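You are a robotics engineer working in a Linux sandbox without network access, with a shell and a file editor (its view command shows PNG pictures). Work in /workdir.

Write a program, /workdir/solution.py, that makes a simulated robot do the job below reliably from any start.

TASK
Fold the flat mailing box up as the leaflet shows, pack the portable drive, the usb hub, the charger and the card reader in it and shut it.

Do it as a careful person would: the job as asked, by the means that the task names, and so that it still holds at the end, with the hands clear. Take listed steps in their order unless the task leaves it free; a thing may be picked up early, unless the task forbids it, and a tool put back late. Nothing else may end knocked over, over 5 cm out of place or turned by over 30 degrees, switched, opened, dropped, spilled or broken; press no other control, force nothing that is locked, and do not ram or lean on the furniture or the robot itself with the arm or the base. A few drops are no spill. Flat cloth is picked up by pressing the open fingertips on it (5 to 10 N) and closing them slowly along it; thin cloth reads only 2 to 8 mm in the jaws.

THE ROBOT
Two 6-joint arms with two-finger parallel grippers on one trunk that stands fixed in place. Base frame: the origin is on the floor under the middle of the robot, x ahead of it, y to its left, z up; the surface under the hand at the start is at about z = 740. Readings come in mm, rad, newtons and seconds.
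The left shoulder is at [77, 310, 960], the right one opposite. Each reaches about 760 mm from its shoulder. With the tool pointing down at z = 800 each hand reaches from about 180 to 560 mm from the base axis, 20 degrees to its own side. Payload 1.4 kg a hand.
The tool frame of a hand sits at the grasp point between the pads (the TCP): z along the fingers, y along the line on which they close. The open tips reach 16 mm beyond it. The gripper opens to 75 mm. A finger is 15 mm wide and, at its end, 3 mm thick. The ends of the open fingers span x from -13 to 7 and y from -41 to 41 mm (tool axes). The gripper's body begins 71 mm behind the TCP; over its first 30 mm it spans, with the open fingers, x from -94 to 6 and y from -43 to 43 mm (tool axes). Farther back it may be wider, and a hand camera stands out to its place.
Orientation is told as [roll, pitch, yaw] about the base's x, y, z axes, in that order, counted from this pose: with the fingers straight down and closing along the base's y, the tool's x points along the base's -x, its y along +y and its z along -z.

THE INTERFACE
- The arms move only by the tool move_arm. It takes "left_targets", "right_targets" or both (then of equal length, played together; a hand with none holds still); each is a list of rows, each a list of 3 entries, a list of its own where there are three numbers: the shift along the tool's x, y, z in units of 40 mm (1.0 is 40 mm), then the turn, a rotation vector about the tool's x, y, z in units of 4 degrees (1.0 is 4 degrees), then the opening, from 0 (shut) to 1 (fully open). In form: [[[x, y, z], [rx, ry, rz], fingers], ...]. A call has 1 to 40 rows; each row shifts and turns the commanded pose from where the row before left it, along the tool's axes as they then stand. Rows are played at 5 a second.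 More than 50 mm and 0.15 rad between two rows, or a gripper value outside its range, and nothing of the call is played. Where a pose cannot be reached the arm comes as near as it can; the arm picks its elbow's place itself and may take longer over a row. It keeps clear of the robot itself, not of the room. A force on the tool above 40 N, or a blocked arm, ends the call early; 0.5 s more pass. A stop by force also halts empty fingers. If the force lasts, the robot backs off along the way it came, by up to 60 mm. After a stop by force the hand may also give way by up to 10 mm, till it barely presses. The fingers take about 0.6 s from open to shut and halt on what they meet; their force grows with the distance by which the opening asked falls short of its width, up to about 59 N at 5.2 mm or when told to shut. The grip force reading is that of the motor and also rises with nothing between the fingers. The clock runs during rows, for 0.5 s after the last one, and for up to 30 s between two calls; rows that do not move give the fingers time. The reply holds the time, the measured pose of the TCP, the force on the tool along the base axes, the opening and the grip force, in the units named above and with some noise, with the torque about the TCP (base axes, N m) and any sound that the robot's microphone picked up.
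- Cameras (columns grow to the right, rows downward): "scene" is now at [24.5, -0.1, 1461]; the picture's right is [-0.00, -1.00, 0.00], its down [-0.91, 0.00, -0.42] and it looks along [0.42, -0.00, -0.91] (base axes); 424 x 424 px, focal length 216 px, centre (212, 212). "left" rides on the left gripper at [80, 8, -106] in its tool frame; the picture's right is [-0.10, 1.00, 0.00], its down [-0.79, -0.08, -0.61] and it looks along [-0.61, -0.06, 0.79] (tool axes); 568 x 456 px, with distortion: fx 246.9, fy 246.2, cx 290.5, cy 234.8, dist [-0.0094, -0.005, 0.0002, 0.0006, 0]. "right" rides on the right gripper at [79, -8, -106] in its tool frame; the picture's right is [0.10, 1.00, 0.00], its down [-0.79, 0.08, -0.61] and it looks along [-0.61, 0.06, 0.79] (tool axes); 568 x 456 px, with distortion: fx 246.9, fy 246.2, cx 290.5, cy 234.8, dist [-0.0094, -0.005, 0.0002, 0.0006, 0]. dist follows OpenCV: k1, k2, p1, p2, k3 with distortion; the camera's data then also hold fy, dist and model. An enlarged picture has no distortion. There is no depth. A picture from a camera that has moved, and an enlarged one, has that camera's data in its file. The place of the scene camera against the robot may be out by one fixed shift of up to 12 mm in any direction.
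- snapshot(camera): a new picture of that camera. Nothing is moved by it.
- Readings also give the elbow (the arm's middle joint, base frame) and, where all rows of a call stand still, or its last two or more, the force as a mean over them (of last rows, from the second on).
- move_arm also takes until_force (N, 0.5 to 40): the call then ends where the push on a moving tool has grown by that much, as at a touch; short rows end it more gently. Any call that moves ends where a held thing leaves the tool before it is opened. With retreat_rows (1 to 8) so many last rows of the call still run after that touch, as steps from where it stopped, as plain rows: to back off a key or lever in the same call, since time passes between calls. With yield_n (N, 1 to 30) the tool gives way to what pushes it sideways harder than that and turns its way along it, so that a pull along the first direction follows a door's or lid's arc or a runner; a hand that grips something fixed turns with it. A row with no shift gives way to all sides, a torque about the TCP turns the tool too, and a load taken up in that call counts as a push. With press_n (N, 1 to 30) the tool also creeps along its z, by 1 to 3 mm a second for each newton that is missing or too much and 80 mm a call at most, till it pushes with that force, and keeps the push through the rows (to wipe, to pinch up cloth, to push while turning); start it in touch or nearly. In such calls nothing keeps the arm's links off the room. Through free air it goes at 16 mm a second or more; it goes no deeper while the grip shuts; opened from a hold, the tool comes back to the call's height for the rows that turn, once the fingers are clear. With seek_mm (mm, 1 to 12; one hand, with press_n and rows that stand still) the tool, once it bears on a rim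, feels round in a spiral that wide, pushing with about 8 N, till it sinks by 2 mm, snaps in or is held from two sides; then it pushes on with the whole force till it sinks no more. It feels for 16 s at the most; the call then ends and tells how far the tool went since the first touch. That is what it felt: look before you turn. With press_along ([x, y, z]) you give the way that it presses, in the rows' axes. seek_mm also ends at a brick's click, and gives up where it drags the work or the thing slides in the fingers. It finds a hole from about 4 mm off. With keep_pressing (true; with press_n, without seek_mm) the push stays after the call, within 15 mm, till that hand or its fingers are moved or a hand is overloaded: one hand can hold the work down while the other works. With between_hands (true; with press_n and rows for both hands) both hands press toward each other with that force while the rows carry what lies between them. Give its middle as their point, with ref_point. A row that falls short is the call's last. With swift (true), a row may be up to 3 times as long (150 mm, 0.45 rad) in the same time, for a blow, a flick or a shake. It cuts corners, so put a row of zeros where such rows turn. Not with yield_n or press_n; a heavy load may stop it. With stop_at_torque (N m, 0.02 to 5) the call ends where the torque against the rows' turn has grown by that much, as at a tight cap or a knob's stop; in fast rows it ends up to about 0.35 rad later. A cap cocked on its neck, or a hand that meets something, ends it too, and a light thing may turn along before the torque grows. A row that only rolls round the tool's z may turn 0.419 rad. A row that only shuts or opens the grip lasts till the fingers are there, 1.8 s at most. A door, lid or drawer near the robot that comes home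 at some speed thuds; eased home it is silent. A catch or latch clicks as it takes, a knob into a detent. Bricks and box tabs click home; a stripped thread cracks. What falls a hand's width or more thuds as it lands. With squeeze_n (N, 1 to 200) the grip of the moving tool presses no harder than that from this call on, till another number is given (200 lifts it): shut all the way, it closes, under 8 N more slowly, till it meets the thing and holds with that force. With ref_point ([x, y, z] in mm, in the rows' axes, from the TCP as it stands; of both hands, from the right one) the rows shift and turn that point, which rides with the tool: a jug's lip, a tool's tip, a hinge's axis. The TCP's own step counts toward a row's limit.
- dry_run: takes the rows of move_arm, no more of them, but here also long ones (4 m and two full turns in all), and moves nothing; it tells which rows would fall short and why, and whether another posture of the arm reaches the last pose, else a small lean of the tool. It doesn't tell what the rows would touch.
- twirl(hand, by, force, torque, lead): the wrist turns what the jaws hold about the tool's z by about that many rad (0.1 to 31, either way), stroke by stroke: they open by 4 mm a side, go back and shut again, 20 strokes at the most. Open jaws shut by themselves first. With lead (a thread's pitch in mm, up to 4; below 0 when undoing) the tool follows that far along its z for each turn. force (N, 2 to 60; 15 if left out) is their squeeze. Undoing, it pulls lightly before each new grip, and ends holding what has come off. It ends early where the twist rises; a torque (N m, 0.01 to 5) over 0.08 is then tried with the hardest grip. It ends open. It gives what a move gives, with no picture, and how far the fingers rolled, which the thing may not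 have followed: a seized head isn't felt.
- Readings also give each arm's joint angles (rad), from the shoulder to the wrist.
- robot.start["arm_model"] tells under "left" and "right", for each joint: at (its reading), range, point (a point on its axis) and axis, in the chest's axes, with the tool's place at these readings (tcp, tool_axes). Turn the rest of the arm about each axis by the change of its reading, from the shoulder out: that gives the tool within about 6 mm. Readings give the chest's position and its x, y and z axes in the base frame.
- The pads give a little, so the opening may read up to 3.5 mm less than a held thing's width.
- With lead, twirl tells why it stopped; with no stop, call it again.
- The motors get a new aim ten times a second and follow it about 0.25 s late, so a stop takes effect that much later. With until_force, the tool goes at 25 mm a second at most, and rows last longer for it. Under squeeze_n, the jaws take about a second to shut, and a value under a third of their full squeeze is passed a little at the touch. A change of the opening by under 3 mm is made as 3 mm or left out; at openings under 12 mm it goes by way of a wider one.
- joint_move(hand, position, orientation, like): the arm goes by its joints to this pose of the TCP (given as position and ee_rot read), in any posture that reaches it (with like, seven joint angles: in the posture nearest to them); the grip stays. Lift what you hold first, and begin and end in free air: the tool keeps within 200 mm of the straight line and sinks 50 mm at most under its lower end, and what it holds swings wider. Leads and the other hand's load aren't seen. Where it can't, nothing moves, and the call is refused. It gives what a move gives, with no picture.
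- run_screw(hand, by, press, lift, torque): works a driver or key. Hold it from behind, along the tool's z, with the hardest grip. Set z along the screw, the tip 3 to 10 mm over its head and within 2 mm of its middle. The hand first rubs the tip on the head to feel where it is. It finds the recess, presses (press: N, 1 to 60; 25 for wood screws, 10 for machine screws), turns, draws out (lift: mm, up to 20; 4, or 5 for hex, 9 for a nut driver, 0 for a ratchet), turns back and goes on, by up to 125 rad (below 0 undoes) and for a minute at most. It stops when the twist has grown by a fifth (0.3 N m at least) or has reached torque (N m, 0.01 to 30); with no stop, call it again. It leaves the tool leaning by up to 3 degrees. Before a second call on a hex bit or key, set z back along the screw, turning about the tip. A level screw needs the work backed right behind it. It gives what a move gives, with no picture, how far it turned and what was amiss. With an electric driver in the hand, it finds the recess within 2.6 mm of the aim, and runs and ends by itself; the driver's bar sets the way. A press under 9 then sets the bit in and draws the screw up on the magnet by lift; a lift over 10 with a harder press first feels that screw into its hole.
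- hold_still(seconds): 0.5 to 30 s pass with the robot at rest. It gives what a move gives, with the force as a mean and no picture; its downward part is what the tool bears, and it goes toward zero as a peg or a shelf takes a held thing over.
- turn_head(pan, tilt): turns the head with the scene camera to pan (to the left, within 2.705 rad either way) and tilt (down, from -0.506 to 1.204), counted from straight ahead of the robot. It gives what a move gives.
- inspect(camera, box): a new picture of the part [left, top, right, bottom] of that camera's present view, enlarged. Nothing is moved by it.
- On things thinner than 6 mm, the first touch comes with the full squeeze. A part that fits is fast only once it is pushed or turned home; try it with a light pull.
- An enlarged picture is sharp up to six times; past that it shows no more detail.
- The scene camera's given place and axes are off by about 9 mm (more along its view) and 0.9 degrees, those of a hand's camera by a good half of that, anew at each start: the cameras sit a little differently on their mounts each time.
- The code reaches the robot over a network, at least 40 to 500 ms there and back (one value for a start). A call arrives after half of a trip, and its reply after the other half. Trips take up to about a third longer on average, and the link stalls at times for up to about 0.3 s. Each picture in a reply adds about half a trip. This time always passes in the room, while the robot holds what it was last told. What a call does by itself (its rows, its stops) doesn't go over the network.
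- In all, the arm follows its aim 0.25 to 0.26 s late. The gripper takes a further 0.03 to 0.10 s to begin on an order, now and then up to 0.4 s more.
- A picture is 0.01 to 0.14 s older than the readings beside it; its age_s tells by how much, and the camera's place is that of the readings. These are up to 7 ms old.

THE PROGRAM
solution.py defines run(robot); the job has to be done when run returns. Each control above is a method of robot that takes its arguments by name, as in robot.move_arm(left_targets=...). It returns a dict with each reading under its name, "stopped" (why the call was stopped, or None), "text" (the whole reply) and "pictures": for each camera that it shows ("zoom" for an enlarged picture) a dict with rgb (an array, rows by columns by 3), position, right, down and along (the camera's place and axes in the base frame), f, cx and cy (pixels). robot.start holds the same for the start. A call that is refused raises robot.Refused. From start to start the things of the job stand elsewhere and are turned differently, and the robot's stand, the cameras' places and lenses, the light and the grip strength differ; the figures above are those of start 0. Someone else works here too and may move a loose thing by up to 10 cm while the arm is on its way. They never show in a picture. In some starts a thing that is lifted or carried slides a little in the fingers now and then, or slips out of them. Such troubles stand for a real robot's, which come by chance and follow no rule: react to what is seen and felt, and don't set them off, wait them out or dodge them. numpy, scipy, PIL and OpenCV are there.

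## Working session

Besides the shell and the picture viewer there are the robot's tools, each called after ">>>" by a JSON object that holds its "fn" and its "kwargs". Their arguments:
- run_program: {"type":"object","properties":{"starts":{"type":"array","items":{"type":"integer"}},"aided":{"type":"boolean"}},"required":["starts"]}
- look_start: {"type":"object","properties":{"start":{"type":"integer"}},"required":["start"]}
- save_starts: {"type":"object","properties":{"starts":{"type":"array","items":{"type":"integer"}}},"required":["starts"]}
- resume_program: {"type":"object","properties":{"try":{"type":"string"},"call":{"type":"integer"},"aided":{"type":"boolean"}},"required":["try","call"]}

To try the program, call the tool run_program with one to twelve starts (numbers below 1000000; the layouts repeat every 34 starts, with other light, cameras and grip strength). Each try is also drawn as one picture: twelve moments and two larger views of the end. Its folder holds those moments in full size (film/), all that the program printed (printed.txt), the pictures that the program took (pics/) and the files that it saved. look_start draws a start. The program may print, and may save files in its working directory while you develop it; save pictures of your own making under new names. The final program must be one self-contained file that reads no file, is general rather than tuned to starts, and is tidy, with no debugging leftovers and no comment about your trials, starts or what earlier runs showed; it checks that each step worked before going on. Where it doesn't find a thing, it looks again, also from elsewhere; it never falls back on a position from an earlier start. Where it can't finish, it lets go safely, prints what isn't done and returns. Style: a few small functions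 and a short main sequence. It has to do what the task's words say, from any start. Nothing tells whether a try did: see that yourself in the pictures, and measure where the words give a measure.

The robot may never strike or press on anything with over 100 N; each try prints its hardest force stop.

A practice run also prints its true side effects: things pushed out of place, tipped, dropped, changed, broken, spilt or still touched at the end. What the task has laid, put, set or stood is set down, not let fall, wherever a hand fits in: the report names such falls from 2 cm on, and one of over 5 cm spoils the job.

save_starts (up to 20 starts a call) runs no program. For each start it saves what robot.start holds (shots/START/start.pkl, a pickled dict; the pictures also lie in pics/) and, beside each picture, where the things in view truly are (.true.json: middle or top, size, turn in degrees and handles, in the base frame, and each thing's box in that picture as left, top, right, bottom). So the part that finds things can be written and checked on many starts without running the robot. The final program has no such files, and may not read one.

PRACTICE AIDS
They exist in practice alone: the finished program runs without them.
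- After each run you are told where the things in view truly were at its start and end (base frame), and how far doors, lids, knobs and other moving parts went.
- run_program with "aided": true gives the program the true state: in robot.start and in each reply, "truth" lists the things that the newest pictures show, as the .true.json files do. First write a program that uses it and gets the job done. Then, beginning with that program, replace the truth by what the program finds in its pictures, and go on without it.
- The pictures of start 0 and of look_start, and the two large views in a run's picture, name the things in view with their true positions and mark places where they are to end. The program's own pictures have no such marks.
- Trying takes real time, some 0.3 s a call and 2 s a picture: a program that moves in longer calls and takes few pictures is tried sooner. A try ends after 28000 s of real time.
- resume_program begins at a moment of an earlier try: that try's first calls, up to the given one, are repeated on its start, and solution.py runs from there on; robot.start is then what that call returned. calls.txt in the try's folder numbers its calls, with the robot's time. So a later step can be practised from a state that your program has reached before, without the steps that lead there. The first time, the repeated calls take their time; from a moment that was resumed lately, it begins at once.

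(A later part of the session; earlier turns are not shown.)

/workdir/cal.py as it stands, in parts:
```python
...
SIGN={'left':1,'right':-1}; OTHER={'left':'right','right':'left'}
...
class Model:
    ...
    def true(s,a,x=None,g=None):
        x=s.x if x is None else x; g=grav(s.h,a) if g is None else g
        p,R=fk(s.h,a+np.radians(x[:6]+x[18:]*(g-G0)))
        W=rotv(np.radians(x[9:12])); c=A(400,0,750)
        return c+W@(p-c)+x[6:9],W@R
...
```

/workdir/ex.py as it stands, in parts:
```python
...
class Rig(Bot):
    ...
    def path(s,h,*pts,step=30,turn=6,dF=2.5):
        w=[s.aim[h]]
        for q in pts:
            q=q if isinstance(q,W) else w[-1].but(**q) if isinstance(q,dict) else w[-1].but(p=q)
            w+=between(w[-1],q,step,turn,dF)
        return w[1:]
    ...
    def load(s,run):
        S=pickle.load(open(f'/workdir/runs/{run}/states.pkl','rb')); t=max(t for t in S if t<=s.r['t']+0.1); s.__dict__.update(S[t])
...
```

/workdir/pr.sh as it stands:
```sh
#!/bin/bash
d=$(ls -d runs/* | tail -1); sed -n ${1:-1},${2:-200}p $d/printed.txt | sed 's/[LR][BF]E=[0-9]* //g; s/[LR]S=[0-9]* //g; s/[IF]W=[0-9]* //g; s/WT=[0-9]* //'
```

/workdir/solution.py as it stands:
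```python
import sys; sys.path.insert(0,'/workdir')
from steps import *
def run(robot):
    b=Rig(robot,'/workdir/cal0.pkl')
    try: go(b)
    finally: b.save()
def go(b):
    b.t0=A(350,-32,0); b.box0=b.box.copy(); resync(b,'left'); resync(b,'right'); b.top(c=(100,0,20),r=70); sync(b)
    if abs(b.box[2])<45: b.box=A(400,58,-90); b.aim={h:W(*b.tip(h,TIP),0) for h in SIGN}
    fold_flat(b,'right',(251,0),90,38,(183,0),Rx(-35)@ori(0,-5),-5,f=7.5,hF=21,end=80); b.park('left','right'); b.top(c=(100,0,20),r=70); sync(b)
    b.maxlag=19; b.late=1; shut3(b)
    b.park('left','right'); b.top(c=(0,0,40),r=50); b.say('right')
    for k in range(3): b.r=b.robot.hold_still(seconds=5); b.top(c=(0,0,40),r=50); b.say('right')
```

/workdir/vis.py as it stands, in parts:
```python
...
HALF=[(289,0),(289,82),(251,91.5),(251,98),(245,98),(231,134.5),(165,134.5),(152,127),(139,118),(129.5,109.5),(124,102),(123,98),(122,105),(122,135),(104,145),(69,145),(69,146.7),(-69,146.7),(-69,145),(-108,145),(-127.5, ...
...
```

View /workdir/tmp/l0.png

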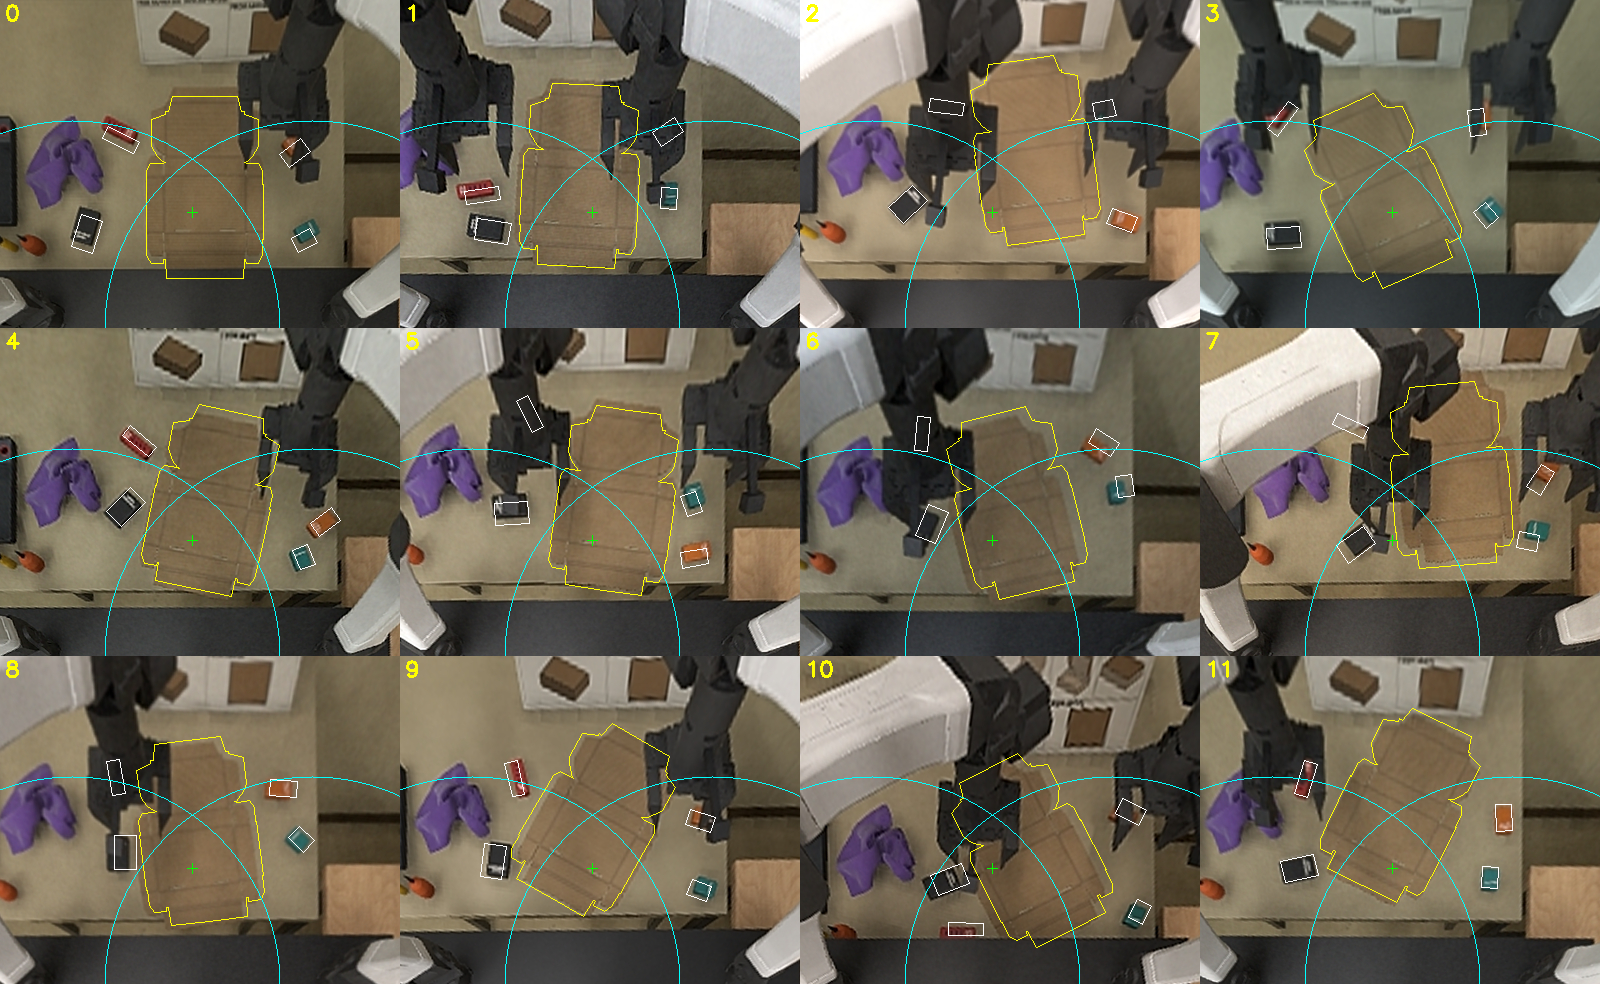

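View /workdir/tmp/l1.png

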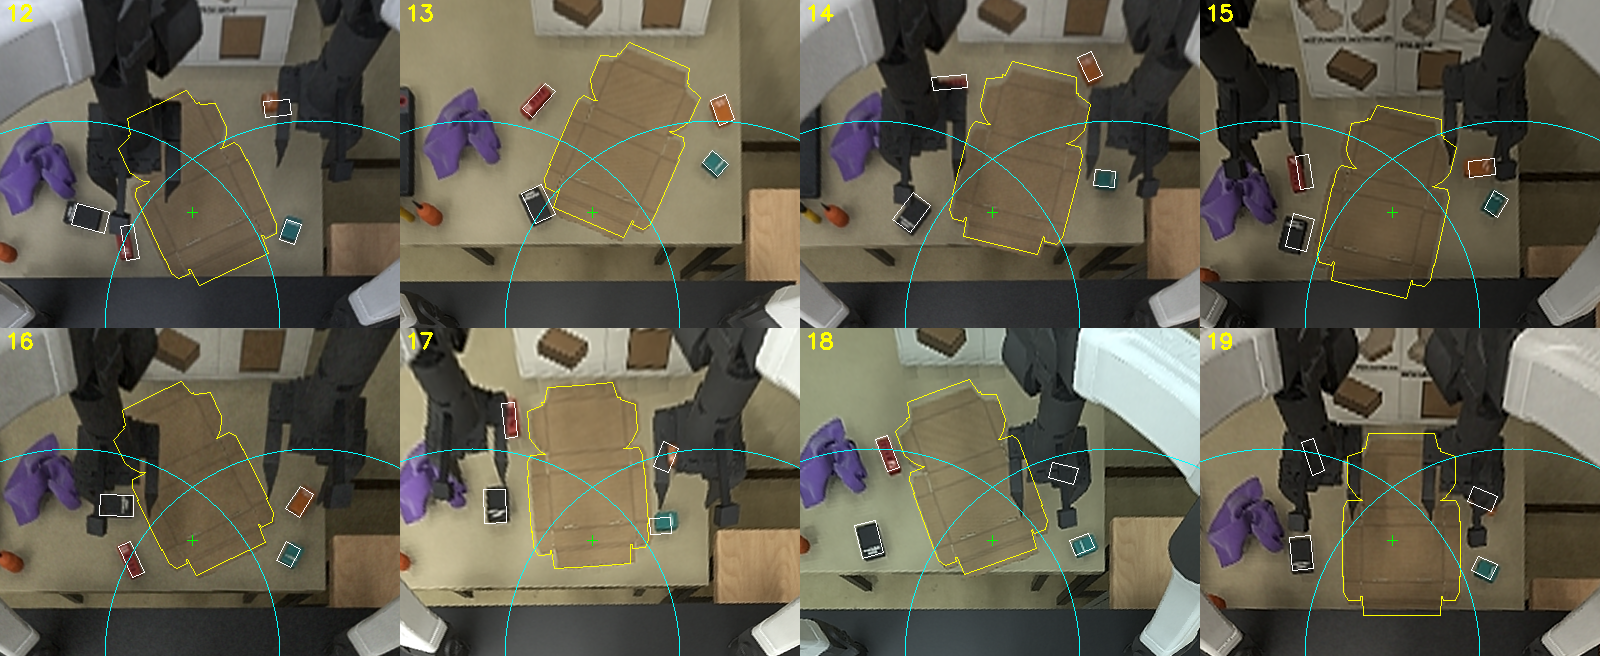

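```bash
cd /workdir; python3 - <<'E'
import pickle,glob,os
n=0
for d in sorted(glob.glob('runs/0*')):
    f=d+'/log.pkl'
    if not os.path.exists(f): continue
    try: L=pickle.load(open(f,'rb'))
    except Exception as e: print(d,e); continue
    L=L[0] if isinstance(L,tuple) else L
    z=[l for l in L if l['cam']=='scene' and l['pic']['f']>300]
    print(d[5:8],len(z),end=' | '); n+=len(z)
print(n)
E
for r in 025 026 037 038 042; do echo; echo == $r; sed -n '/^def go/,$p' runs/${r}_start0/solution.py; done; du -sh runs
```

```text
005 0 | 005 0 | 006 4 | 012 3 | 013 1 | 014 2 | 015 2 | 016 3 | 017 5 | 018 5 | 019 5 | 020 5 | 021 6 | 022 3 | 023 2 | 024 4 | 025 5 | 026 3 | 027 2 | 028 2 | 029 3 | 030 3 | 031 3 | 032 3 | 033 2 | 034 1 | 035 1 | 036 2 | 037 1 | 038 1 | 039 4 | 040 4 | 041 4 | 042 4 | 043 3 | 044 1 | 045 3 | 046 3 | 047 2 | 048 4 | 049 4 | 050 2 | 051 3 | 052 3 | 053 5 | 054 7 | 055 3 | 056 10 | 057 3 | 058 2 | 059 7 | 060 2 | 061 7 | 062 7 | 063 8 | 064 8 | 195

== 025
def go(b):
    b.t0=A(350,-32,0); b.box0=b.box.copy()
    b.go('right',g=0.4); resync(b,'right',50); resync(b,'left'); b.top(); b.move('right',b.aim['right'].p+UP); sync(b)
    grip_side(b,'left',u=10); ears(b,'right'); b.top(); ungrip(b,'left'); print('FRONT')
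    b.jmove(right=W((-120,-130,90),ori(0,7,8),0)); sync(b)
    hold(b,'left',u=-42,v=30,F=28,pitch=0)
    lift_end(b,'right',-1,78,97,14,[(0,0),(10,0),(20,0),(30,0),(38,0)],pitch=7); b.top()
    hold(b,'left',u=12,v=30,F=28,pitch=5); sync(b)
    lift_end(b,'right',-1,78,97,12,[(10,0),(20,0),(35,0),(50,0),(65,5),(80,10),(92,15),(94,30),(94,45),(94,60)],pitch=7,lean=13,up=12); b.top()
    hold(b,'left',u=22,v=62,F=25,pitch=0,yaw=30); sync(b); print('ROLL')
    roll_over(b,'right'); b.top()

== 026
def go(b):
    b.t0=A(350,-32,0); b.box0=b.box.copy()
    resync(b,'right'); resync(b,'left'); b.top()
    b.jmove(right=W((-120,-130,90),ori(0,7,8),0)); sync(b)
    hold(b,'left',u=0,v=33,F=24,pitch=3,lean=22)
    lift_end(b,'right',-1,80,97,12,[(0,0),(10,0),(25,0),(40,0),(55,3),(70,6),(85,10),(94,20),(94,40),(94,58),(94,72)],pitch=7); b.top()
    hold(b,'left',u=22,v=55,F=22,pitch=0,lean=26); sync(b); print('ROLL')
    roll_over(b,'right'); b.top()

== 037
def go(b):
    b.load('034_start0'); h='right'; o='left'
    say=lambda t:b.say(h,f"{t} o{b.r[h+'_opening']} f{b.r[h+'_finger_force']}")
    b.move(h,dict(g=0,F=(0,0,-5)),squeeze_n=20); say('')
    for f in (12,18,24,28):
        b.move(h,dict(F=(0,0,-f))); say(f)
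    b.move(h,dict(F=(0,0,-28)),squeeze_n=12); say(f)
    b.move(h,dict(F=Z3),dF=5); say(0)
    b.move(h,dict(g=0.25),dict(g=0.25),dict(g=0.25),squeeze_n=200); say('open')
    b.move(h,dict(g=0.8),dict(g=0.8),dict(g=0.8)); say('open'); b.move(h,b.aim[h].p+70*UP); b.say(h,'rel')
    b.top()

== 038
def go(b):
    b.load('037_start0'); h='right'; o='left'
    unhold(b,o,A(42,150,100)); sync(b)
    b.move(h,W((-68,-40,70),ori(0,8),0)); b.move(h,A(-68,-40,52))
    for f in (4,8,12,18,25):
        b.move(h,dict(p=A(-68,-40,48),F=(0,0,-f))); b.say(h,f)
    b.move(h,dict(F=Z3),A(-68,-40,70),dF=5); b.say(h,'rel'); b.park('left','right'); b.say(h,'park')
    b.top(c=(60,0,20),r=70)

== 042
def go(b):
    b.t0=A(350,-32,0); b.box0=b.box.copy(); resync(b,'left'); resync(b,'right'); b.top(c=(100,0,20),r=70); sync(b)
    b.jmove(left=W((-30,101,90),ori(0,-8),0.5))
    raise_back(b); b.park('left','right'); b.top(c=(100,0,20),r=70); b.say('right')
823M	runs
```

```bash
cd /workdir; python3 - <<'E'
import pickle,cv2,numpy as np
ims=[]
for r,k in (('015',-1),('020',-1),('025',1),('027',0),('038',0),('042',3),('045',-1),('056',1),('052',1),('064',1),('058',1),('064',-1)):
    L=pickle.load(open(f'runs/{r}_start0/log.pkl','rb')); L=L[0] if isinstance(L,tuple) else L
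    z=[l for l in L if l['cam']=='scene' and l['pic']['f']>300]
    im=z[k]['pic']['rgb'].copy(); cv2.putText(im,f"{r} f{z[k]['pic']['f']:.0f}",(5,20),0,0.6,(255,255,0),1); ims.append(cv2.resize(im,(424,424)))
cv2.imwrite('tmp/a.png',np.vstack([np.hstack(ims[i:i+4]) for i in range(0,12,4)])[...,::-1])
E
cat runs/034_start0/solution.py | sed -n '/^def go/,$p'; cat runs/033_start0/solution.py | sed -n '/^def go/,$p'; cut -c1-140 runs/034_start0/printed.txt | sed 's/[LR][BF]E=[0-9]* //g; s/[LR]S=[0-9]* //g' | head -60
```

```text
def go(b):
    b.load('033_start0'); squeeze(b,'right'); b.top()
def go(b):
    b.t0=A(350,-32,0); b.box0=b.box.copy()
    resync(b,'right'); resync(b,'left',50); b.top(); b.move('right',A(-120,-120,110)); sync(b)
    hold(b,'left',u=42,v=12,F=24,pitch=0,lean=22); sync(b); print('ROLL')
    curl(b,'right'); tuck_in(b,'right'); squeeze(b,'right'); b.top()
low r [-46.7 -71.2   7.2] lag [ 0.7  1.2 -0.2] F [2 0 5] FW=90 IW=57 WT=98 | 352,-28,741 y-2 t0
level r [-47.2 -71.4   7.4] lag [ 1.2  1.4 -1.4] F [4 1 4] FW=90 IW=58 WT=98 | 352,-28,741 y-2 t0
40 o40.2 f2.0 r [-49.2 -71.4   7.6] lag [ 3.2  1.4 -1.6] F [3 0 2] FW=89 IW=61 WT=97 | 352,-28,741 y
32 o32.4 f1.5 r [-50.3 -71.    7.9] lag [ 4.3  1.  -1.9] F [2 1 3] FW=89 IW=61 WT=97 | 351,-28,741 y
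o8.4 f59.0 r [-67.1 -71.8   9. ] lag [ 6.1  1.8 -2. ] F [-2  1  3] FW=90 IW=111 WT=69 | 352,-29,741 
o8.4 f59.7 r [-69.  -70.4   9.4] lag [ 0.2  0.4 -2.4] F [2 2 1] FW=90 IW=112 WT=68 | 352,-29,741 y-3
o8.4 f58.9 r [-69.  -70.4   9.4] lag [ 0.2  0.4 -2.4] F [2 1 1] FW=90 IW=112 WT=68 | 352,-29,741 y-3
o8.4 f59.0 r [-69.  -70.4   9.4] lag [ 0.2  0.4 -2.4] F [2 2 3] FW=90 IW=112 WT=68 | 352,-29,741 y-3
o8.4 f59.1 r [-69.  -70.4   9.4] lag [ 0.2  0.4 -2.4] F [2 2 2] FW=90 IW=112 WT=68 | 352,-29,741 y-3
o8.4 f58.5 r [-69.  -70.4   9.4] lag [ 0.2  0.4 -2.4] F [1 1 0] FW=90 IW=112 WT=68 | 352,-29,741 y-3
o8.4 f59.3 r [-69.  -70.4   9.4] lag [ 0.2  0.4 -2.4] F [1 1 1] FW=90 IW=112 WT=68 | 352,-29,741 y-3
o8.4 f59.4 r [-69.  -70.4   9.4] lag [ 0.2  0.4 -2.4] F [2 1 1] FW=90 IW=112 WT=68 | 352,-29,741 y-3
open r [-66.7 -69.7   8.9] lag [-2.1 -0.3 -1.9] F [2 0 0] FW=88 IW=93 WT=69 | 352,-29,741 y-3 t0
rel r [-66.2 -70.8  78.8] lag [-2.6  0.8 -1.8] F [-1  0 -2] FW=53 IW=62 WT=54 | 352,-29,741 y-3 t0
```

View /workdir/tmp/a.png

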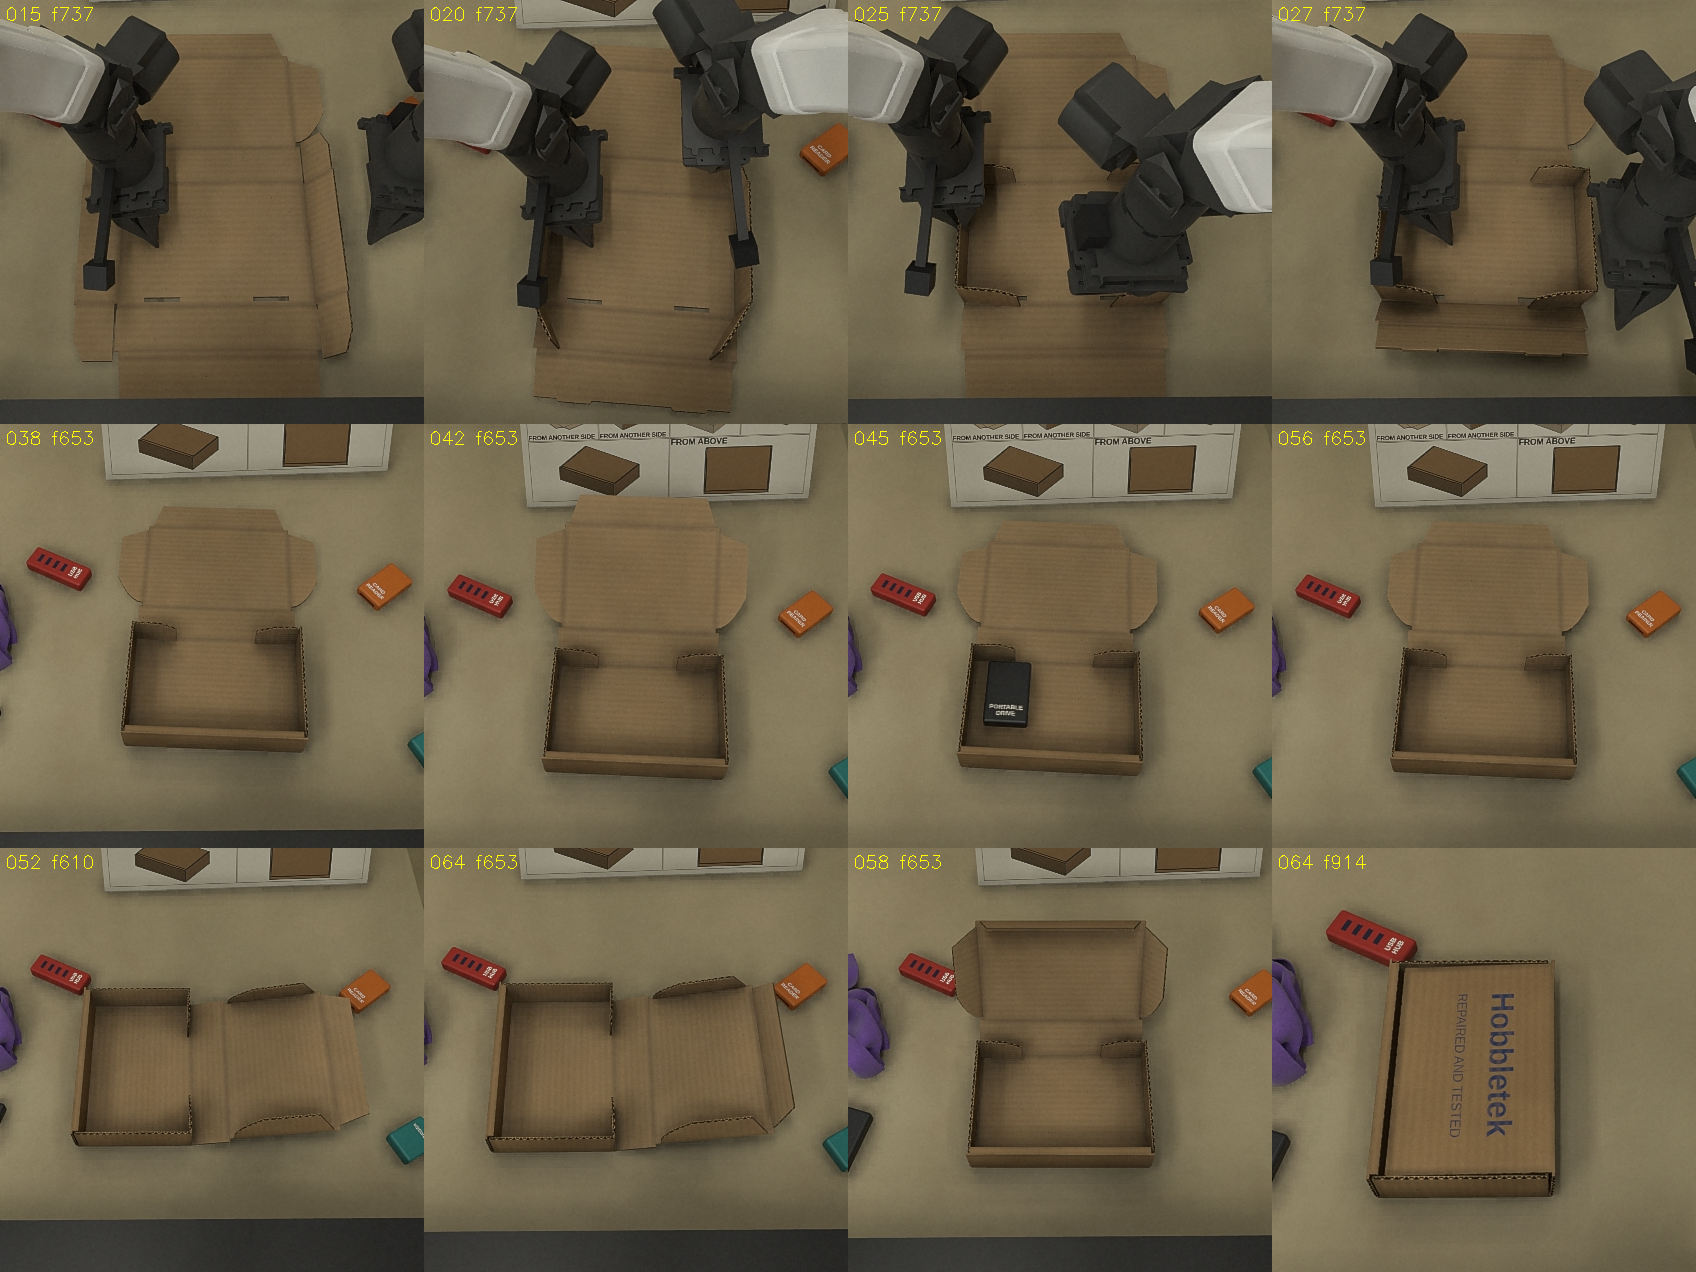

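```bash
cd /workdir; cat > t9.py <<'E'
from cal import *
import json
def poly_dist(poly,pts):
    return min(-cv2.pointPolygonTest(np.float32(poly),(float(p[0]),float(p[1])),True) for p in pts)
full=np.r_[HALF,A(*HALF)[::-1]*[1,-1]]
def foot(up):
    f=full.copy()
    for sg in up:
        m=(f[:,0]<123)&(f[:,1]*sg>106); f[m,1]=106*sg
    return f
for s in range(20):
    T={}
    for c in ('left','right','scene'):
        T.update({t['name']:t for t in json.load(open(f'shots/{s}/pics/000_{c}.true.json'))['things']})
    t=T['flat mailing box']; b0=A(t['centre'][0],t['centre'][1],t['yaw']+90)
    W=lambda f,b:f@Rz(b[2])[:2,:2].T+b[:2]
    I={}
    for n in ('portable drive','usb hub','charger','card reader'):
        if n in T:
            t=T[n]; g=np.array([(a,c) for a in np.linspace(-1,1,5) for c in np.linspace(-1,1,7) if max(abs(a),abs(c))==1])
            I[n.split()[-1][:3]]=(g*t['size'][:2]/2@Rz(t['yaw'])[:2,:2].T+t['centre'][:2],t)
    d={h:np.linalg.norm(W(A([0,sg*147]),b0)[0]-BASE[h][:2]) for h,sg in SIGN.items()}; first=min(d,key=d.get)
    xmin=W(full,b0)[:,0].min(); out=[]
    for y0 in (0,-30,-60,-90):
        b1=A(370,y0,0); bad=[]
        for n,(P,t) in I.items():
            c=min(poly_dist(W(foot([SIGN[first]]),b0+(b1-b0)*k),P) for k in np.linspace(0.1,1,10)); e=poly_dist(W(full,b1),P)
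            if c<3 or e<22: bad.append(n)
        out.append(','.join(bad) or '-')
    print(s,b0,first[0],int(d[first]),int(d[OTHER[first]]),'xmin',int(xmin),'clear0',[int(poly_dist(W(full,b0),P)) for P,t in I.values()],out,{n:int(min(np.linalg.norm(A(*t['centre'][:2])-BASE[h][:2]) for h in SIGN)) for n,(P,t) in I.items()})
E
python3 t9.py; cut -c1-150 runs/026_start0/printed.txt | sed 's/[LR][BF]E=[0-9]* //g; s/[LR]S=[0-9]* //g' | head -16;  cut -c1-170 runs/033_start0/printed.txt | head -24
```

```text
0 [350. -32.   0.] r 314 343 xmin 185 clear0 [110, 28, 69, 56] ['hub', '-', '-', 'cha,rea'] {'dri': 237, 'hub': 484, 'cha': 218, 'rea': 440}
1 [379.  31.  -3.] l 348 361 xmin 209 clear0 [21, 51, 56, 38] ['rea', 'cha,rea', 'cha,rea', 'cha,rea'] {'dri': 246, 'hub': 332, 'cha': 340, 'rea': 502}
2 [ 443. -112.    8.] r 405 449 xmin 266 clear0 [132, 19, 23, 27] ['dri,hub', 'hub', 'hub', '-'] {'dri': 321, 'hub': 582, 'cha': 546, 'rea': 270}
3 [348.   3.  24.] l 280 386 xmin 158 clear0 [75, 48, 43, 114] ['-', '-', 'cha,rea', 'cha,rea'] {'dri': 226, 'hub': 523, 'cha': 289, 'rea': 521}
4 [389. -38. -12.] r 320 408 xmin 207 clear0 [15, 28, 76, 104] ['dri,hub', 'dri,hub', 'hub', 'cha'] {'dri': 395, 'hub': 562, 'cha': 247, 'rea': 336}
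5 [388. -51.  -8.] r 324 404 xmin 211 clear0 [60, 70, 14, 30] ['dri', '-', 'cha,rea', 'cha,rea'] {'dri': 369, 'hub': 622, 'cha': 383, 'rea': 247}
6 [384. -73.  14.] l 369 369 xmin 200 clear0 [22, 47, 106, 78] ['dri', 'dri', '-', 'rea'] {'dri': 362, 'hub': 569, 'cha': 426, 'rea': 533}
7 [ 451. -150.    5.] r 403 484 xmin 278 clear0 [54, 57, 11, 42] ['dri,hub', 'dri,hub', 'dri,hub', 'dri'] {'dri': 348, 'hub': 607, 'cha': 288, 'rea': 446}
8 [381. -24.   7.] l 351 363 xmin 205 clear0 [10, 35, 74, 49] ['dri', '-', 'rea', 'cha,rea'] {'dri': 354, 'hub': 527, 'cha': 362, 'rea': 494}
9 [419.  22. -30.] r 345 458 xmin 228 clear0 [14, 37, 138, 58] ['-', '-', '-', 'cha,rea'] {'dri': 311, 'hub': 524, 'cha': 235, 'rea': 408}
10 [ 342. -123.   27.] r 351 362 xmin 151 clear0 [23, 41, 58, 84] ['dri,hub', 'dri,hub', 'dri,hub', 'dri,hub'] {'dri': 325, 'hub': 272, 'cha': 193, 'rea': 432}
11 [454.   2. -26.] r 370 487 xmin 263 clear0 [22, 73, 102, 75] ['-', '-', 'cha', 'cha'] {'dri': 297, 'hub': 519, 'cha': 272, 'rea': 416}
12 [356. -35.  25.] l 308 381 xmin 165 clear0 [75, 33, 13, 95] ['hub', 'hub,rea', 'cha,rea', 'cha,rea'] {'dri': 278, 'hub': 257, 'cha': 246, 'rea': 555}
13 [476. -56. -23.] r 374 522 xmin 286 clear0 [5, 58, 57, 27] ['dri,hub', 'dri', 'dri', 'dri'] {'dri': 351, 'hub': 593, 'cha': 411, 'rea': 545}
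14 [426. -61. -14.] r 344 457 xmin 242 clear0 [49, 41, 38, 22] ['dri,hub', 'hub', '-', 'cha'] {'dri': 304, 'hub': 643, 'cha': 373, 'rea': 656}
15 [317.  21. -13.] r 285 320 xmin 134 clear0 [24, 45, 90, 35] ['-', 'rea', 'rea', 'cha,rea'] {'dri': 248, 'hub': 398, 'cha': 312, 'rea': 406}
16 [451. -26.  26.] l 379 477 xmin 260 clear0 [4, 61, 45, 32] ['dri,hub', 'hub', 'cha', 'cha,rea'] {'dri': 392, 'hub': 282, 'cha': 259, 'rea': 387}
17 [449.  10.   4.] l 404 431 xmin 277 clear0 [57, 29, 4, 23] ['cha,rea', 'cha,rea', 'cha,rea', 'cha,rea'] {'dri': 378, 'hub': 596, 'cha': 349, 'rea': 510}
18 [451.  35.  20.] l 363 483 xmin 263 clear0 [111, 23, 65, 37] ['rea', 'cha,rea', 'cha,rea', 'cha,rea'] {'dri': 292, 'hub': 507, 'cha': 288, 'rea': 473}
19 [327. -24.   0.] r 296 320 xmin 162 clear0 [72, 57, 28, 23] ['-', 'rea', 'cha,rea', 'cha,rea'] {'dri': 268, 'hub': 508, 'cha': 231, 'rea': 398}
resync right [ 0.2 -0.6 -0.4] [-0.   0.1 -0.1]
resync left [-0.4 -0.4  0.1] [ 0.1 -0.  -0.1]
edge z1.7 r [-150.4  -91.4    4.1] lag [-1.2 -5.6 -1.1] F [ -2 -10  -1] FW=1 | 352,-28,741 y-1 t0
(10, 0) r [-149.2  -89.4   18.8] lag [-1.2 -7.6 -1.9] F [ -3 -10  -4] FW=12 WT=2 | 352,-28,741 y-2 t0
(25, 0) r [-143.   -87.6   38. ] lag [-1.2 -9.4 -1.2] F [-2 -9 -3] FW=27 IW=2 WT=3 | 351,-27,741 y-2 t0
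(40, 0) r [-129.   -87.4   56.3] lag [-3.9 -9.6 -1.9] F [ -3 -10  -3] FW=43 IW=3 WT=4 | 351,-27,741 y-2 t0
(55, 3) r [-108.4  -87.7   70.4] lag [-7.7 -9.3 -1. ] F [ -4 -11  -3] FW=62 IW=3 WT=4 | 351,-27,741 y-2 t0
(70, 6) r [-87.5 -88.3  76.8] lag [-8.3 -8.7  2.3] F [ -3 -10  -4] FW=78 IW=3 WT=4 | 351,-27,741 y-2 t0
(85, 10) r [-68.4 -88.8  77.8] lag [-4.5 -8.2  4.9] F [ -5 -10  -3] FW=91 IW=4 WT=6 | 352,-27,741 y-2 t0
(94, 20) r [ -5.6 -39.1  94.1] lag [-49.6 -57.9 -14. ] F [ 1 -1  1] FW=46 | 352,-27,741 y-2 t0
rel r [-113.9 -116.1   71.2] lag [1.9 1.1 0.6] F [ 1  1 -1] FW=46 | 352,-27,741 y-2 t0
ROLL
behind r [-132.3  -66.9   66.3] lag [2.3 1.9 1.7] F [ 0 -1  1] FW=44 | 353,-27,741 y-3 t0
40 r [-16.2 -57.4  72.8] lag [-32.9  -7.6   2.3] F [-1 -1  0] FW=44 | 353,-27,741 y-3 t0
90 r [-54.8 -59.8  41.1] lag [-9.2 -5.2  7.9] F [2 1 3] FW=22 | 353,-27,741 y-3 t0
down r [-59.7 -66.9  12.7] lag [1.7 1.9 7.3] F [0 1 0] FW=33 | 353,-27,741 y-3 t0
resync right [-0.4  0.3 -0.1] [ 0.   0.1 -0. ]
resync left [-0.1 -2.6  0.4] [-0.6  0.3  0.1]
ROLL
behind r [-148.6  -58.3   66.8] lag [0.  3.3 1.9] F [ 0 -1  0] FW=46 LBE=92 LFE=83 LS=82 RBE=92 RFE=80 RS=76 | 352,-28,741 y-2 t0
edge r [-28.2 -57.9  70. ] lag [-3.3  2.9  3.9] F [-5 -1  5] FW=93 IW=13 LBE=92 LFE=108 LS=81 RBE=92 RFE=104 RS=78 WT=44 | 352,-28,741 y-2 t0
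press r [-41.3 -58.4  49.7] lag [ 2.4  3.4 -4.9] F [ 0 -1 17] FW=92 IW=13 LBE=92 LFE=114 LS=84 RBE=92 RFE=113 RS=84 WT=70 | 352,-28,741 y-2 t0
rel r [-108.6  -55.4  104.2] lag [-1.4  0.4  0.8] F [ 1  1 -1] FW=52 IW=2 LBE=92 LFE=83 LS=84 RBE=92 RFE=81 RS=82 WT=35 | 352,-28,741 y-2 t0
behind r [-117.2  -70.7   79. ] lag [0.6 0.7 1.2] F [0 0 1] FW=52 IW=2 LBE=92 LFE=83 LS=84 RBE=92 RFE=81 RS=82 WT=35 | 352,-28,741 y-2 t0
th45 r41 f4.0 r [-40.1 -70.1  75.4] lag [-4.9  0.1  2.9] F [-2 -1  1] FW=90 IW=4 LBE=92 LFE=94 LS=83 RBE=92 RFE=96 RS=80 WT=47 | 352,-28,741 y-2 t0
th60 r42 f4.0 r [-32.5 -70.7  66.9] lag [-3.8  0.7  0.7] F [-2  0  2] FW=91 IW=7 LBE=92 LFE=99 LS=83 RBE=92 RFE=100 RS=82 WT=56 | 352,-28,741 y-2 t0
th71 r41 f5.0 r [-30.3 -70.5  59.7] lag [-1.5  0.5 -1.7] F [-3 -1  5] FW=91 IW=14 LBE=92 LFE=100 LS=83 RBE=92 RFE=100 RS=83 WT=61 | 352,-28,741 y-2 t0
th83 r40 f5.0 r [-29.5 -70.6  50.9] lag [-0.8  0.6  0.2] F [0 0 5] FW=91 IW=14 LBE=92 LFE=99 LS=86 RBE=92 RFE=99 RS=86 WT=74 | 352,-28,741 y-2 t0
th95 r39 f5.0 r [-30.6 -70.1  43. ] lag [ 0.1  0.1 -0.3] F [-1  1  6] FW=91 IW=13 LBE=92 LFE=98 LS=89 RBE=92 RFE=98 RS=89 WT=85 | 352,-28,741 y-2 t0
th108 r37 f5.0 r [-33.9 -69.9  34.6] lag [ 1.1 -0.1  0.7] F [2 0 6] FW=90 IW=14 LBE=92 LFE=93 LS=90 RBE=92 RFE=93 RS=90 WT=98 | 352,-28,741 y-2 t0
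th120 r36 f5.0 r [-37.8 -70.5  28.2] lag [ 0.5  0.5 -0.5] F [2 0 7] FW=90 IW=26 LBE=92 LFE=92 LS=90 RBE=92 RFE=92 RS=90 WT=98 | 352,-28,741 y-2 t0
th134 r35 f5.0 r [-43.4 -70.7  21.9] lag [1.  0.7 0.3] F [ 3 -1  6] FW=91 IW=40 LBE=92 LFE=91 LS=90 RBE=92 RFE=91 RS=90 WT=99 | 352,-28,741 y-2 t0
th149 r35 f5.0 r [-51.1 -70.9  16.8] lag [2.1 0.9 0.4] F [ 5 -1  6] FW=90 IW=56 LBE=92 LFE=90 LS=90 RBE=92 RFE=90 RS=90 WT=98 | 352,-28,741 y-2 t0
level r [-52.6 -71.1  16.9] lag [ 1.5  0.2 -0.2] F [7 1 0] FW=90 IW=58 LBE=92 LFE=90 LS=90 RBE=92 RFE=90 RS=90 WT=98 | 352,-28,741 y-2 t0
40 o40.8 f2.5 r [-54.8 -71.3  17.3] lag [ 3.7  0.4 -0.6] F [4 2 1] FW=89 IW=61 LBE=92 LFE=90 LS=90 RBE=92 RFE=90 RS=90 WT=97 | 352,-28,741 y-3 t0
30 o30.0 f1.7 r [-54.6 -70.8  18.8] lag [ 3.5 -0.1 -2.1] F [3 0 0] FW=88 IW=60 LBE=92 LFE=90 LS=90 RBE=92 RFE=90 RS=90 WT=97 | 351,-28,741 y-3 t0
24 o24.3 f1.6 r [-51.1 -70.9  19.8] lag [ 0.   0.1 -3.1] F [0 0 4] FW=88 IW=56 LBE=92 LFE=90 LS=90 RBE=92 RFE=90 RS=90 WT=97 | 351,-28,741 y-3 t0
20 o19.8 f22.0 r [-52.6 -70.7  19.8] lag [ 1.5 -0.2 -3.1] F [-2  0  2] FW=89 IW=63 LBE=92 LFE=90 LS=90 RBE=92 RFE=90 RS=90 WT=96 | 351,-28,741 y-3 t0
16 o19.2 f31.7 r [-54.2 -70.9  19.8] lag [ 3.1 -0.  -3.1] F [-4 -2  4] FW=90 IW=68 LBE=92 LFE=90 LS=89 RBE=92 RFE=90 RS=89 WT=91 | 351,-28,741 y-3 t0
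12 o18.0 f56.9 r [-56.  -71.3  20. ] lag [ 4.9  0.4 -3.2] F [-6 -2  4] FW=90 IW=75 LBE=92 LFE=90 LS=89 RBE=92 RFE=90 RS=89 WT=86 | 351,-28,741 y-3 t0
```

```bash
cd /workdir; grep -l dry_run runs/*/solution.py; for f in $(grep -l dry_run runs/*/solution.py | tail -2); do cat $f | tail -25; head -c 2500 $(dirname $f)/printed.txt; done; grep -h "TEXT" runs/*/printed.txt | cut -c1-260 | sed 's/[0-9.]\+/N/g' | sort | uniq -c | sort -rn | head -20
```

```text
runs/004_start0/solution.py
runs/019_start0/solution.py
runs/027_start0/solution.py
import sys; sys.path.insert(0,'/workdir')
from steps import *
def run(robot):
    b=Rig(robot,'/workdir/cal0.pkl')
    try: go(b)
    finally: b.save()
def go(b):
    b.robot.turn_head(pan=0,tilt=1.0)
    h='right'
    for yaw,pitch,lean in ((90,0,0),(90,0,10),(90,0,20),(0,0,0),(0,-20,0),(45,0,0),(45,-20,0)):
        for z in (0,50):
            R=Ry(-lean)@ori(yaw,pitch); res=None
            for x in range(330,120,-10):
                p=A(x,-60,740+z)-R@TIP
                t=b.robot.dry_run(right_targets=b.rows(h,[(A(380,-80,850),R,0),(p,R,0)]))['text']
                if 'body' in t or 'short by' in t: res=(x,t[:150]); break
            print(yaw,pitch,lean,z,res or t[:100])
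    b.jmove(left=W((0,60,70),ori(0,0,-15),0),right=W((0,-158,70),ori(0,0,0),0))
    b.top(); b.move('left',A(0,60,69)); sync(b)
    hold(b,'left'); set_side(b,'right',lift_side(b,'right')); b.top()
    unhold(b,'left',A(0,150,70)); hold(b,'right'); sync(b)
    set_side(b,'left',lift_side(b,'left')); b.top()
    fold_ear(b,'left',-1); fold_ear(b,'left',1); b.top()
    unhold(b,'right',A(0,-150,70)); hold(b,'left',F=12); sync(b)
    fold_ear(b,'right',-1); fold_ear(b,'right',1); b.top(); b.snap('right')
90 0 0 0 (220, "right hand would fall short: row 2 (row 2: the arm would meet the robot's body; short by 12.0 mm and 0.0 rad; no clear posture reaches the last pose f")
90 0 0 50 (220, "right hand would fall short: row 2 (row 2: the arm would meet the robot's body; short by 7.0 mm and 0.0 rad; no clear posture reaches the last pose fr")
90 0 10 0 (240, "right hand would fall short: row 2 (row 2: the arm would meet the robot's body; short by 4.0 mm and 0.0 rad; no clear posture reaches the last pose fr")
90 0 10 50 (230, "right hand would fall short: row 2 (row 2: the arm would meet the robot's body; short by 12.0 mm and 0.0 rad; no clear posture reaches the last pose f")
90 0 20 0 (250, "right hand would fall short: row 2 (row 2: the arm would meet the robot's body; short by 5.0 mm and 0.0 rad; no clear posture reaches the last pose fr")
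90 0 20 50 (250, "right hand would fall short: row 2 (row 2: the arm would meet the robot's body; short by 5.0 mm and 0.0 rad; no clear posture reaches the last pose fr")
0 0 0 0 (160, "right hand would fall short: row 2 (row 2: the arm would meet the robot's body; short by 14.0 mm and 0.0 rad; no clear posture reaches the last pose f")
0 0 0 50 (160, "right hand would fall short: row 2 (row 2: the arm would meet the robot's body; short by 13.0 mm and 0.0 rad; no clear posture reaches the last pose f")
0 -20 0 0 (300, "right hand would fall short: row 2 (row 2: the arm would meet the robot's body; short by 11.0 mm and 0.0 rad; no clear posture reaches the last pose f")
0 -20 0 50 (190, "right hand would fall short: row 2 (row 2: the arm would meet the robot's body; short by 8.0 mm and 0.0 rad; no clear posture reaches the last pose fr")
45 0 0 0 (210, "right hand would fall short: row 2 (row 2: the arm would meet the robot's body; short by 4.0 mm and 0.0 rad; no clear posture reaches the last pose fr")
45 0 0 50 (200, "right hand would fall short: row 2 (row 2: the arm would meet the robot's body; short by 11.0 mm and 0.0 rad; no clear posture reaches the last pose f")
45 -20 0 0 (260, "right hand would fall short: row 2 (row 2: the arm would meet the robot's body; short by 7.0 mm and 0.0 rad; no clear posture reaches the last pose fr")
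45 -20 0 50 (220, "right hand would fall short: row 2 (row 2: the arm would meet the robot's body; short by 10.0 mm and 0.0 rad; no clear posture reaches the last pose f")
edge z1.0 r [  -2.7 -141.1    1.5] lag [ 2.7 -5.6 -0.5] F [  0 -12   4]  | 350,-32,741 y0 t0
32 r [  -2.3 -137.8   17.6import sys; sys.path.insert(0,'/workdir')
from steps import *
def run(robot):
    b=Rig(robot,'/workdir/cal0.pkl')
    try: go(b)
    finally: b.save()
def probe(b,h,R,z,g,y=-100):
    for x in range(240,120,-4):
        r=b.robot.dry_run(right_targets=b.rows(h,[(A(300,y,740+z)-R@TIP,R,g),(A(x,y,740+z)-R@TIP,R,g)]))
        if 'short' in r['text']: return x+4
def go(b):
    b.t0=A(350,-32,0); b.box0=b.box.copy()
    resync(b,'right'); resync(b,'left',50); b.top(); b.move('right',A(-120,-120,110)); sync(b)
    if hasattr(b.robot,'t') is False or type(b.robot).__name__!='Fake':
        for n,R,z,g in (('y0',ori(0,8),0,0),('y90',ori(90),58,0),('y90',ori(90),75,0),('y90 tilt',Ry(10)@ori(90),58,0),('y70',ori(70),58,0),('y90 open',ori(90),20,0.6)): print(n,z,probe(b,'right',R,z,g))
    hold(b,'left',u=2,v=38,F=22,pitch=3,lean=24); sync(b); print('ROLL')
    roll_over(b,'right'); b.top()
resync right [-0.4  0.3 -0.1] [ 0.   0.1 -0. ]
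resync left [ 0.4 -2.2  0.5] [-0.7  0.3  0.2]
y0 0 160
y90 58 184
y90 75 176
y90 tilt 58 172
y70 58 184
y90 open 20 208
ROLL
behind r [-153.6  -73.9   55. ] lag [2.6 3.9 3. ] F [-1 -1 -1] FW=46 LBE=88 LFE=82 LS=85 RBE=92 RFE=80 RS=76 | 352,-28,741 y-2 t0
0 r [-52.4 -69.   84.2] lag [-19.6  -1.   -2.2] F [-6 -1  0] FW=91 IW=12 LBE=88 LFE=98 LS=85 RBE=92 RFE=93 RS=76 WT=14 | 353,-28,741 y-2 t0
40 r [-29.5 -68.   71.3] lag [-19.5  -2.    3.8] F [-4 -1  2] FW=92 IW=13 LBE=88 LFE=117 LS=85 RBE=92 RFE=100 RS=80 WT=46 | 353,-28,741 y-2 t0
90 r [-75.6 -76.4  31.5] lag [11.6  6.4 17.5] F [-1 -2  0] FW=55 IW=2 LBE=87 LFE=84 LS=86 RBE=92 RFE=82 RS=82 WT=24 | 353,-28,741 y-2 t0
down r [-73.1 -76.9  15.6] lag [15.1  6.9  4.4] F [-3  0  5] FW=65 LBE=87 LFE=86 LS=86 RBE=92 RFE=84 RS=80 WT=25 | 353,-28,741 y-2 t0
24 o24.6 f0.4 r [-74.7 -76.9  17.7] lag [13.7  6.9  2.3] F [ 0  0 -1] FW=68 LBE=87 LFE=86 LS=86 RBE=92 RFE=84 RS=80 WT=23 | 353,-28,741 y-2 t0
TEXT ['stopped in row 1 (right hand): the held thing left the tool; the commanded pose is now the measured one']
STOP stopped in row 1 (right hand): the held thing left the tool; the commanded pose is now the measured one
16 o15.9 f3.0 r [-74.9 -77.1  19.8] lag [0. 0. 0.] F [-1  0 -1] FW=75 IW=-2 LBE=87 LFE=88 LS=86 RBE=92 RFE=85 RS=77 WT=16 | 353,-29,742 y-2 t0
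12 o10.5 f3.5 r [-71.6 -75.4  21. ] lag [ 4.6  5.4 -1. ] F [0 1 1] FW=82 IW=-4 LBE=87 LFE=89 LS=85 RBE=92 RFE=87 RS=76 WT=10 | 353,-28,741 y-2 t0
TEXT ['stopped in row 1 (right hand): the held thing left the tool; the commanded pose is now the measured one']
STOP stopped in row 1 (right hand): the held thing left the tool; the commanded pose is now the measured one
8 o6.6 f9.2 r [-69.7 -75.1  21.5] lag [0. 0. 0.] F [ 1 -1  1] FW=88 IW=-6 LBE=87 LFE=89 LS=85 RBE=92 RFE=89 RS=75 WT=4 | 353,-28,741 y-2 t0
4 o5.7 f23.6 r [-69.8 -75.3  21.4] lag [ 1.5  5.3 -1.4] F [0 0 2] FW=89 IW=-1 LBE=87 LFE=90 LS=85 RBE=92 RFE=89 RS=75 WT=6 | 353,-29,742 y-2 t0
open r [-72.3 -74.1  19.7] lag [4.  4.1 0.3] F [0 1 0] FW=68 LBE=87 LFE=86 LS=85 RBE=92 RFE=82 RS=75 WT=20 | 357,-29,742 y-2 t0
rel r [-70.9 -71.   90.2] lag [ 2.6  1.  -0.2] F [0 0 0] FW=65 IW=2 LBE=87 LFE=85 LS=84 RBE=92 RFE=81 RS=75 WT=23 | 359,-30,742 y-1 t0
     16 TEXT ['stops so far: N, the hardest at N N']
     15 TEXT ["left joints allow a turn about the tool's z of: [N, -N]"]
     14 TEXT ["right joints allow a turn about the tool's z of: [N, -N]"]
      8 TEXT ["right hand out of reach, approached as far as the arm can: row N (row N: the arm would meet the robot's body; short by N mm and N rad)"]
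      5 TEXT ['left hand out of reach, approached as far as the arm can: row N (row N: joint N at its end (N is at the shoulder); short by N mm and N rad)']
      5 TEXT ["left joints allow a turn about the tool's z of: [N, -N]", "right joints allow a turn about the tool's z of: [N, -N]"]
      4 TEXT ['right hand out of reach, approached as far as the arm can: row N (row N: joint N at its end (N is at the shoulder); short by N mm and N rad)']
      2 TEXT ['the right forearm leant on something, up to N N']
      2 TEXT ['stopped in row N (right hand): the held thing left the tool; the commanded pose is now the measured one']
      2 TEXT ['left hand out of reach, approached as far as the arm can: row N (row N: the arm would meet the other arm; short by N mm and N rad)']
      1 TEXT ['the right forearm leant on something, up to N N', 'stops so far: N, the hardest at N N']
      1 TEXT ['the left forearm leant on something, up to N N']
      1 TEXT ['stops so far: N, the hardest at N N', 'stopped in row N (left hand): the force on the tool passed its limit at N N (the readings are from after the stop); the commanded pose is now the measured one']
      1 TEXT ['stopped in row N (right hand): the force on the tool passed its limit at N N (the readings are from after the stop); the commanded pose is now the measured one']
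      1 TEXT ['stopped in row N (left hand): the held thing left the tool; the commanded pose is now the measured one']
      1 TEXT ['stopped in row N (left hand): the force on the tool passed its limit at N N (the readings are from after the stop); the commanded pose is now the measured one']
      1 TEXT ['right hand out of reach, approached as far as the arm can: row N (row N: the arm would meet the other arm; short by N mm and N rad)']
      1 TEXT ['right hand out of reach, approached as far as the arm can: row N (row N: the arm would meet the other arm; short by N mm and N rad)', 'the right forearm leant on something, up to N N', 'stops so far: N, the hardest at N N']
      1 TEXT ['heard: click, click']
      1 TEXT ["right hand out of reach, approached as far as the arm can: row N (row N: the arm would meet the robot's body; short by N mm and N rad)", "right joints allow a turn about the tool's z of: [N, -N]"]
```

```bash
cd /workdir; cat > t10.py <<'E'
from cal import *
import time
for run in ('007_start0','007_start9'):
    D=pickle.load(open(f'runs/{run}/cal.pkl','rb'))
    for h in SIGN:
        V,m0=D[h]; V=[v for v in V if v['k']<22]; sg=SIGN[h]
        def fit(V):
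            M=Model(h); M.mount0=m0; T=[v['tips'] for v in V if v['tips'] is not None]
            for n in (1,3,len(V)): M.fit(V[:n],T)
            return M
        t=time.time(); M=fit(V); dt=time.time()-t
        rng=np.random.default_rng(0); P=[]
        while len(P)<60:
            p=A(rng.uniform(220,560),rng.uniform(-100,250)*sg,rng.uniform(755,800)); R=Rx(-sg*rng.uniform(0,40))@Rz(rng.choice([0,0,-90*sg]))@Ry(rng.uniform(-20,10))@R0
            a,m=ik(h,p,R)
            if m>0.1: P.append(a)
        tip=lambda M:np.array([M.true(a)[0]+M.true(a)[1][:,2]*16 for a in P]); ref=tip(M); out=[]
        for n in (8,11,14,17):
            e=[]
            for k in range(4):
                idx=[0]+sorted(rng.choice(np.arange(1,len(V)),n-1,replace=False)); e.append(np.linalg.norm(tip(fit([V[i] for i in idx]))-ref,axis=1))
            out.append(f'{n}: {np.mean(e):.2f}/{np.max(e):.1f}')
        print(run,h,len(V),f'{dt:.1f}s',out,M.x[:12],M.x[18:].round(2))
E
python3 t10.py
```

```text
007_start0 left 22 1.0s ['8: 1.83/8.1', '11: 1.15/3.8', '14: 0.70/2.8', '17: 0.55/1.8'] [ 0.3  0.5  0.5 -8.  -0.9  4.1 -7.4  3.5 10.2 -0.  -1.5  0.1] [-0.   0.1 -0.2  0.5  1.   2.8]
007_start0 right 22 1.0s ['8: 1.65/5.3', '11: 1.16/3.6', '14: 0.81/3.8', '17: 0.57/2.6'] [-0.2  0.5  0.8 -1.3  0.6  0.8 23.2  1.1  7.3 -0.  -0.6  0.1] [-0.   0.   0.1  0.5  1.4  0.1]
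007_start9 left 22 1.1s ['8: 2.19/7.7', '11: 1.93/5.8', '14: 0.84/3.0', '17: 0.52/2.0'] [  0.   -0.4   1.3   0.    0.2  -1.6  12.1 -14.8   2.2   0.1  -1.    0. ] [ 0.   0.1 -0.1  0.5  1.   1.7]
007_start9 right 21 0.8s ['8: 1.73/6.0', '11: 1.22/4.1', '14: 0.77/3.9', '17: 0.45/2.3'] [-0.3 -1.   1.4  0.6  0.8  3.8 14.7 -7.9 -2.2 -0.6 -0.4  0.1] [-0.   0.1 -0.   0.4  0.8  1.7]
```

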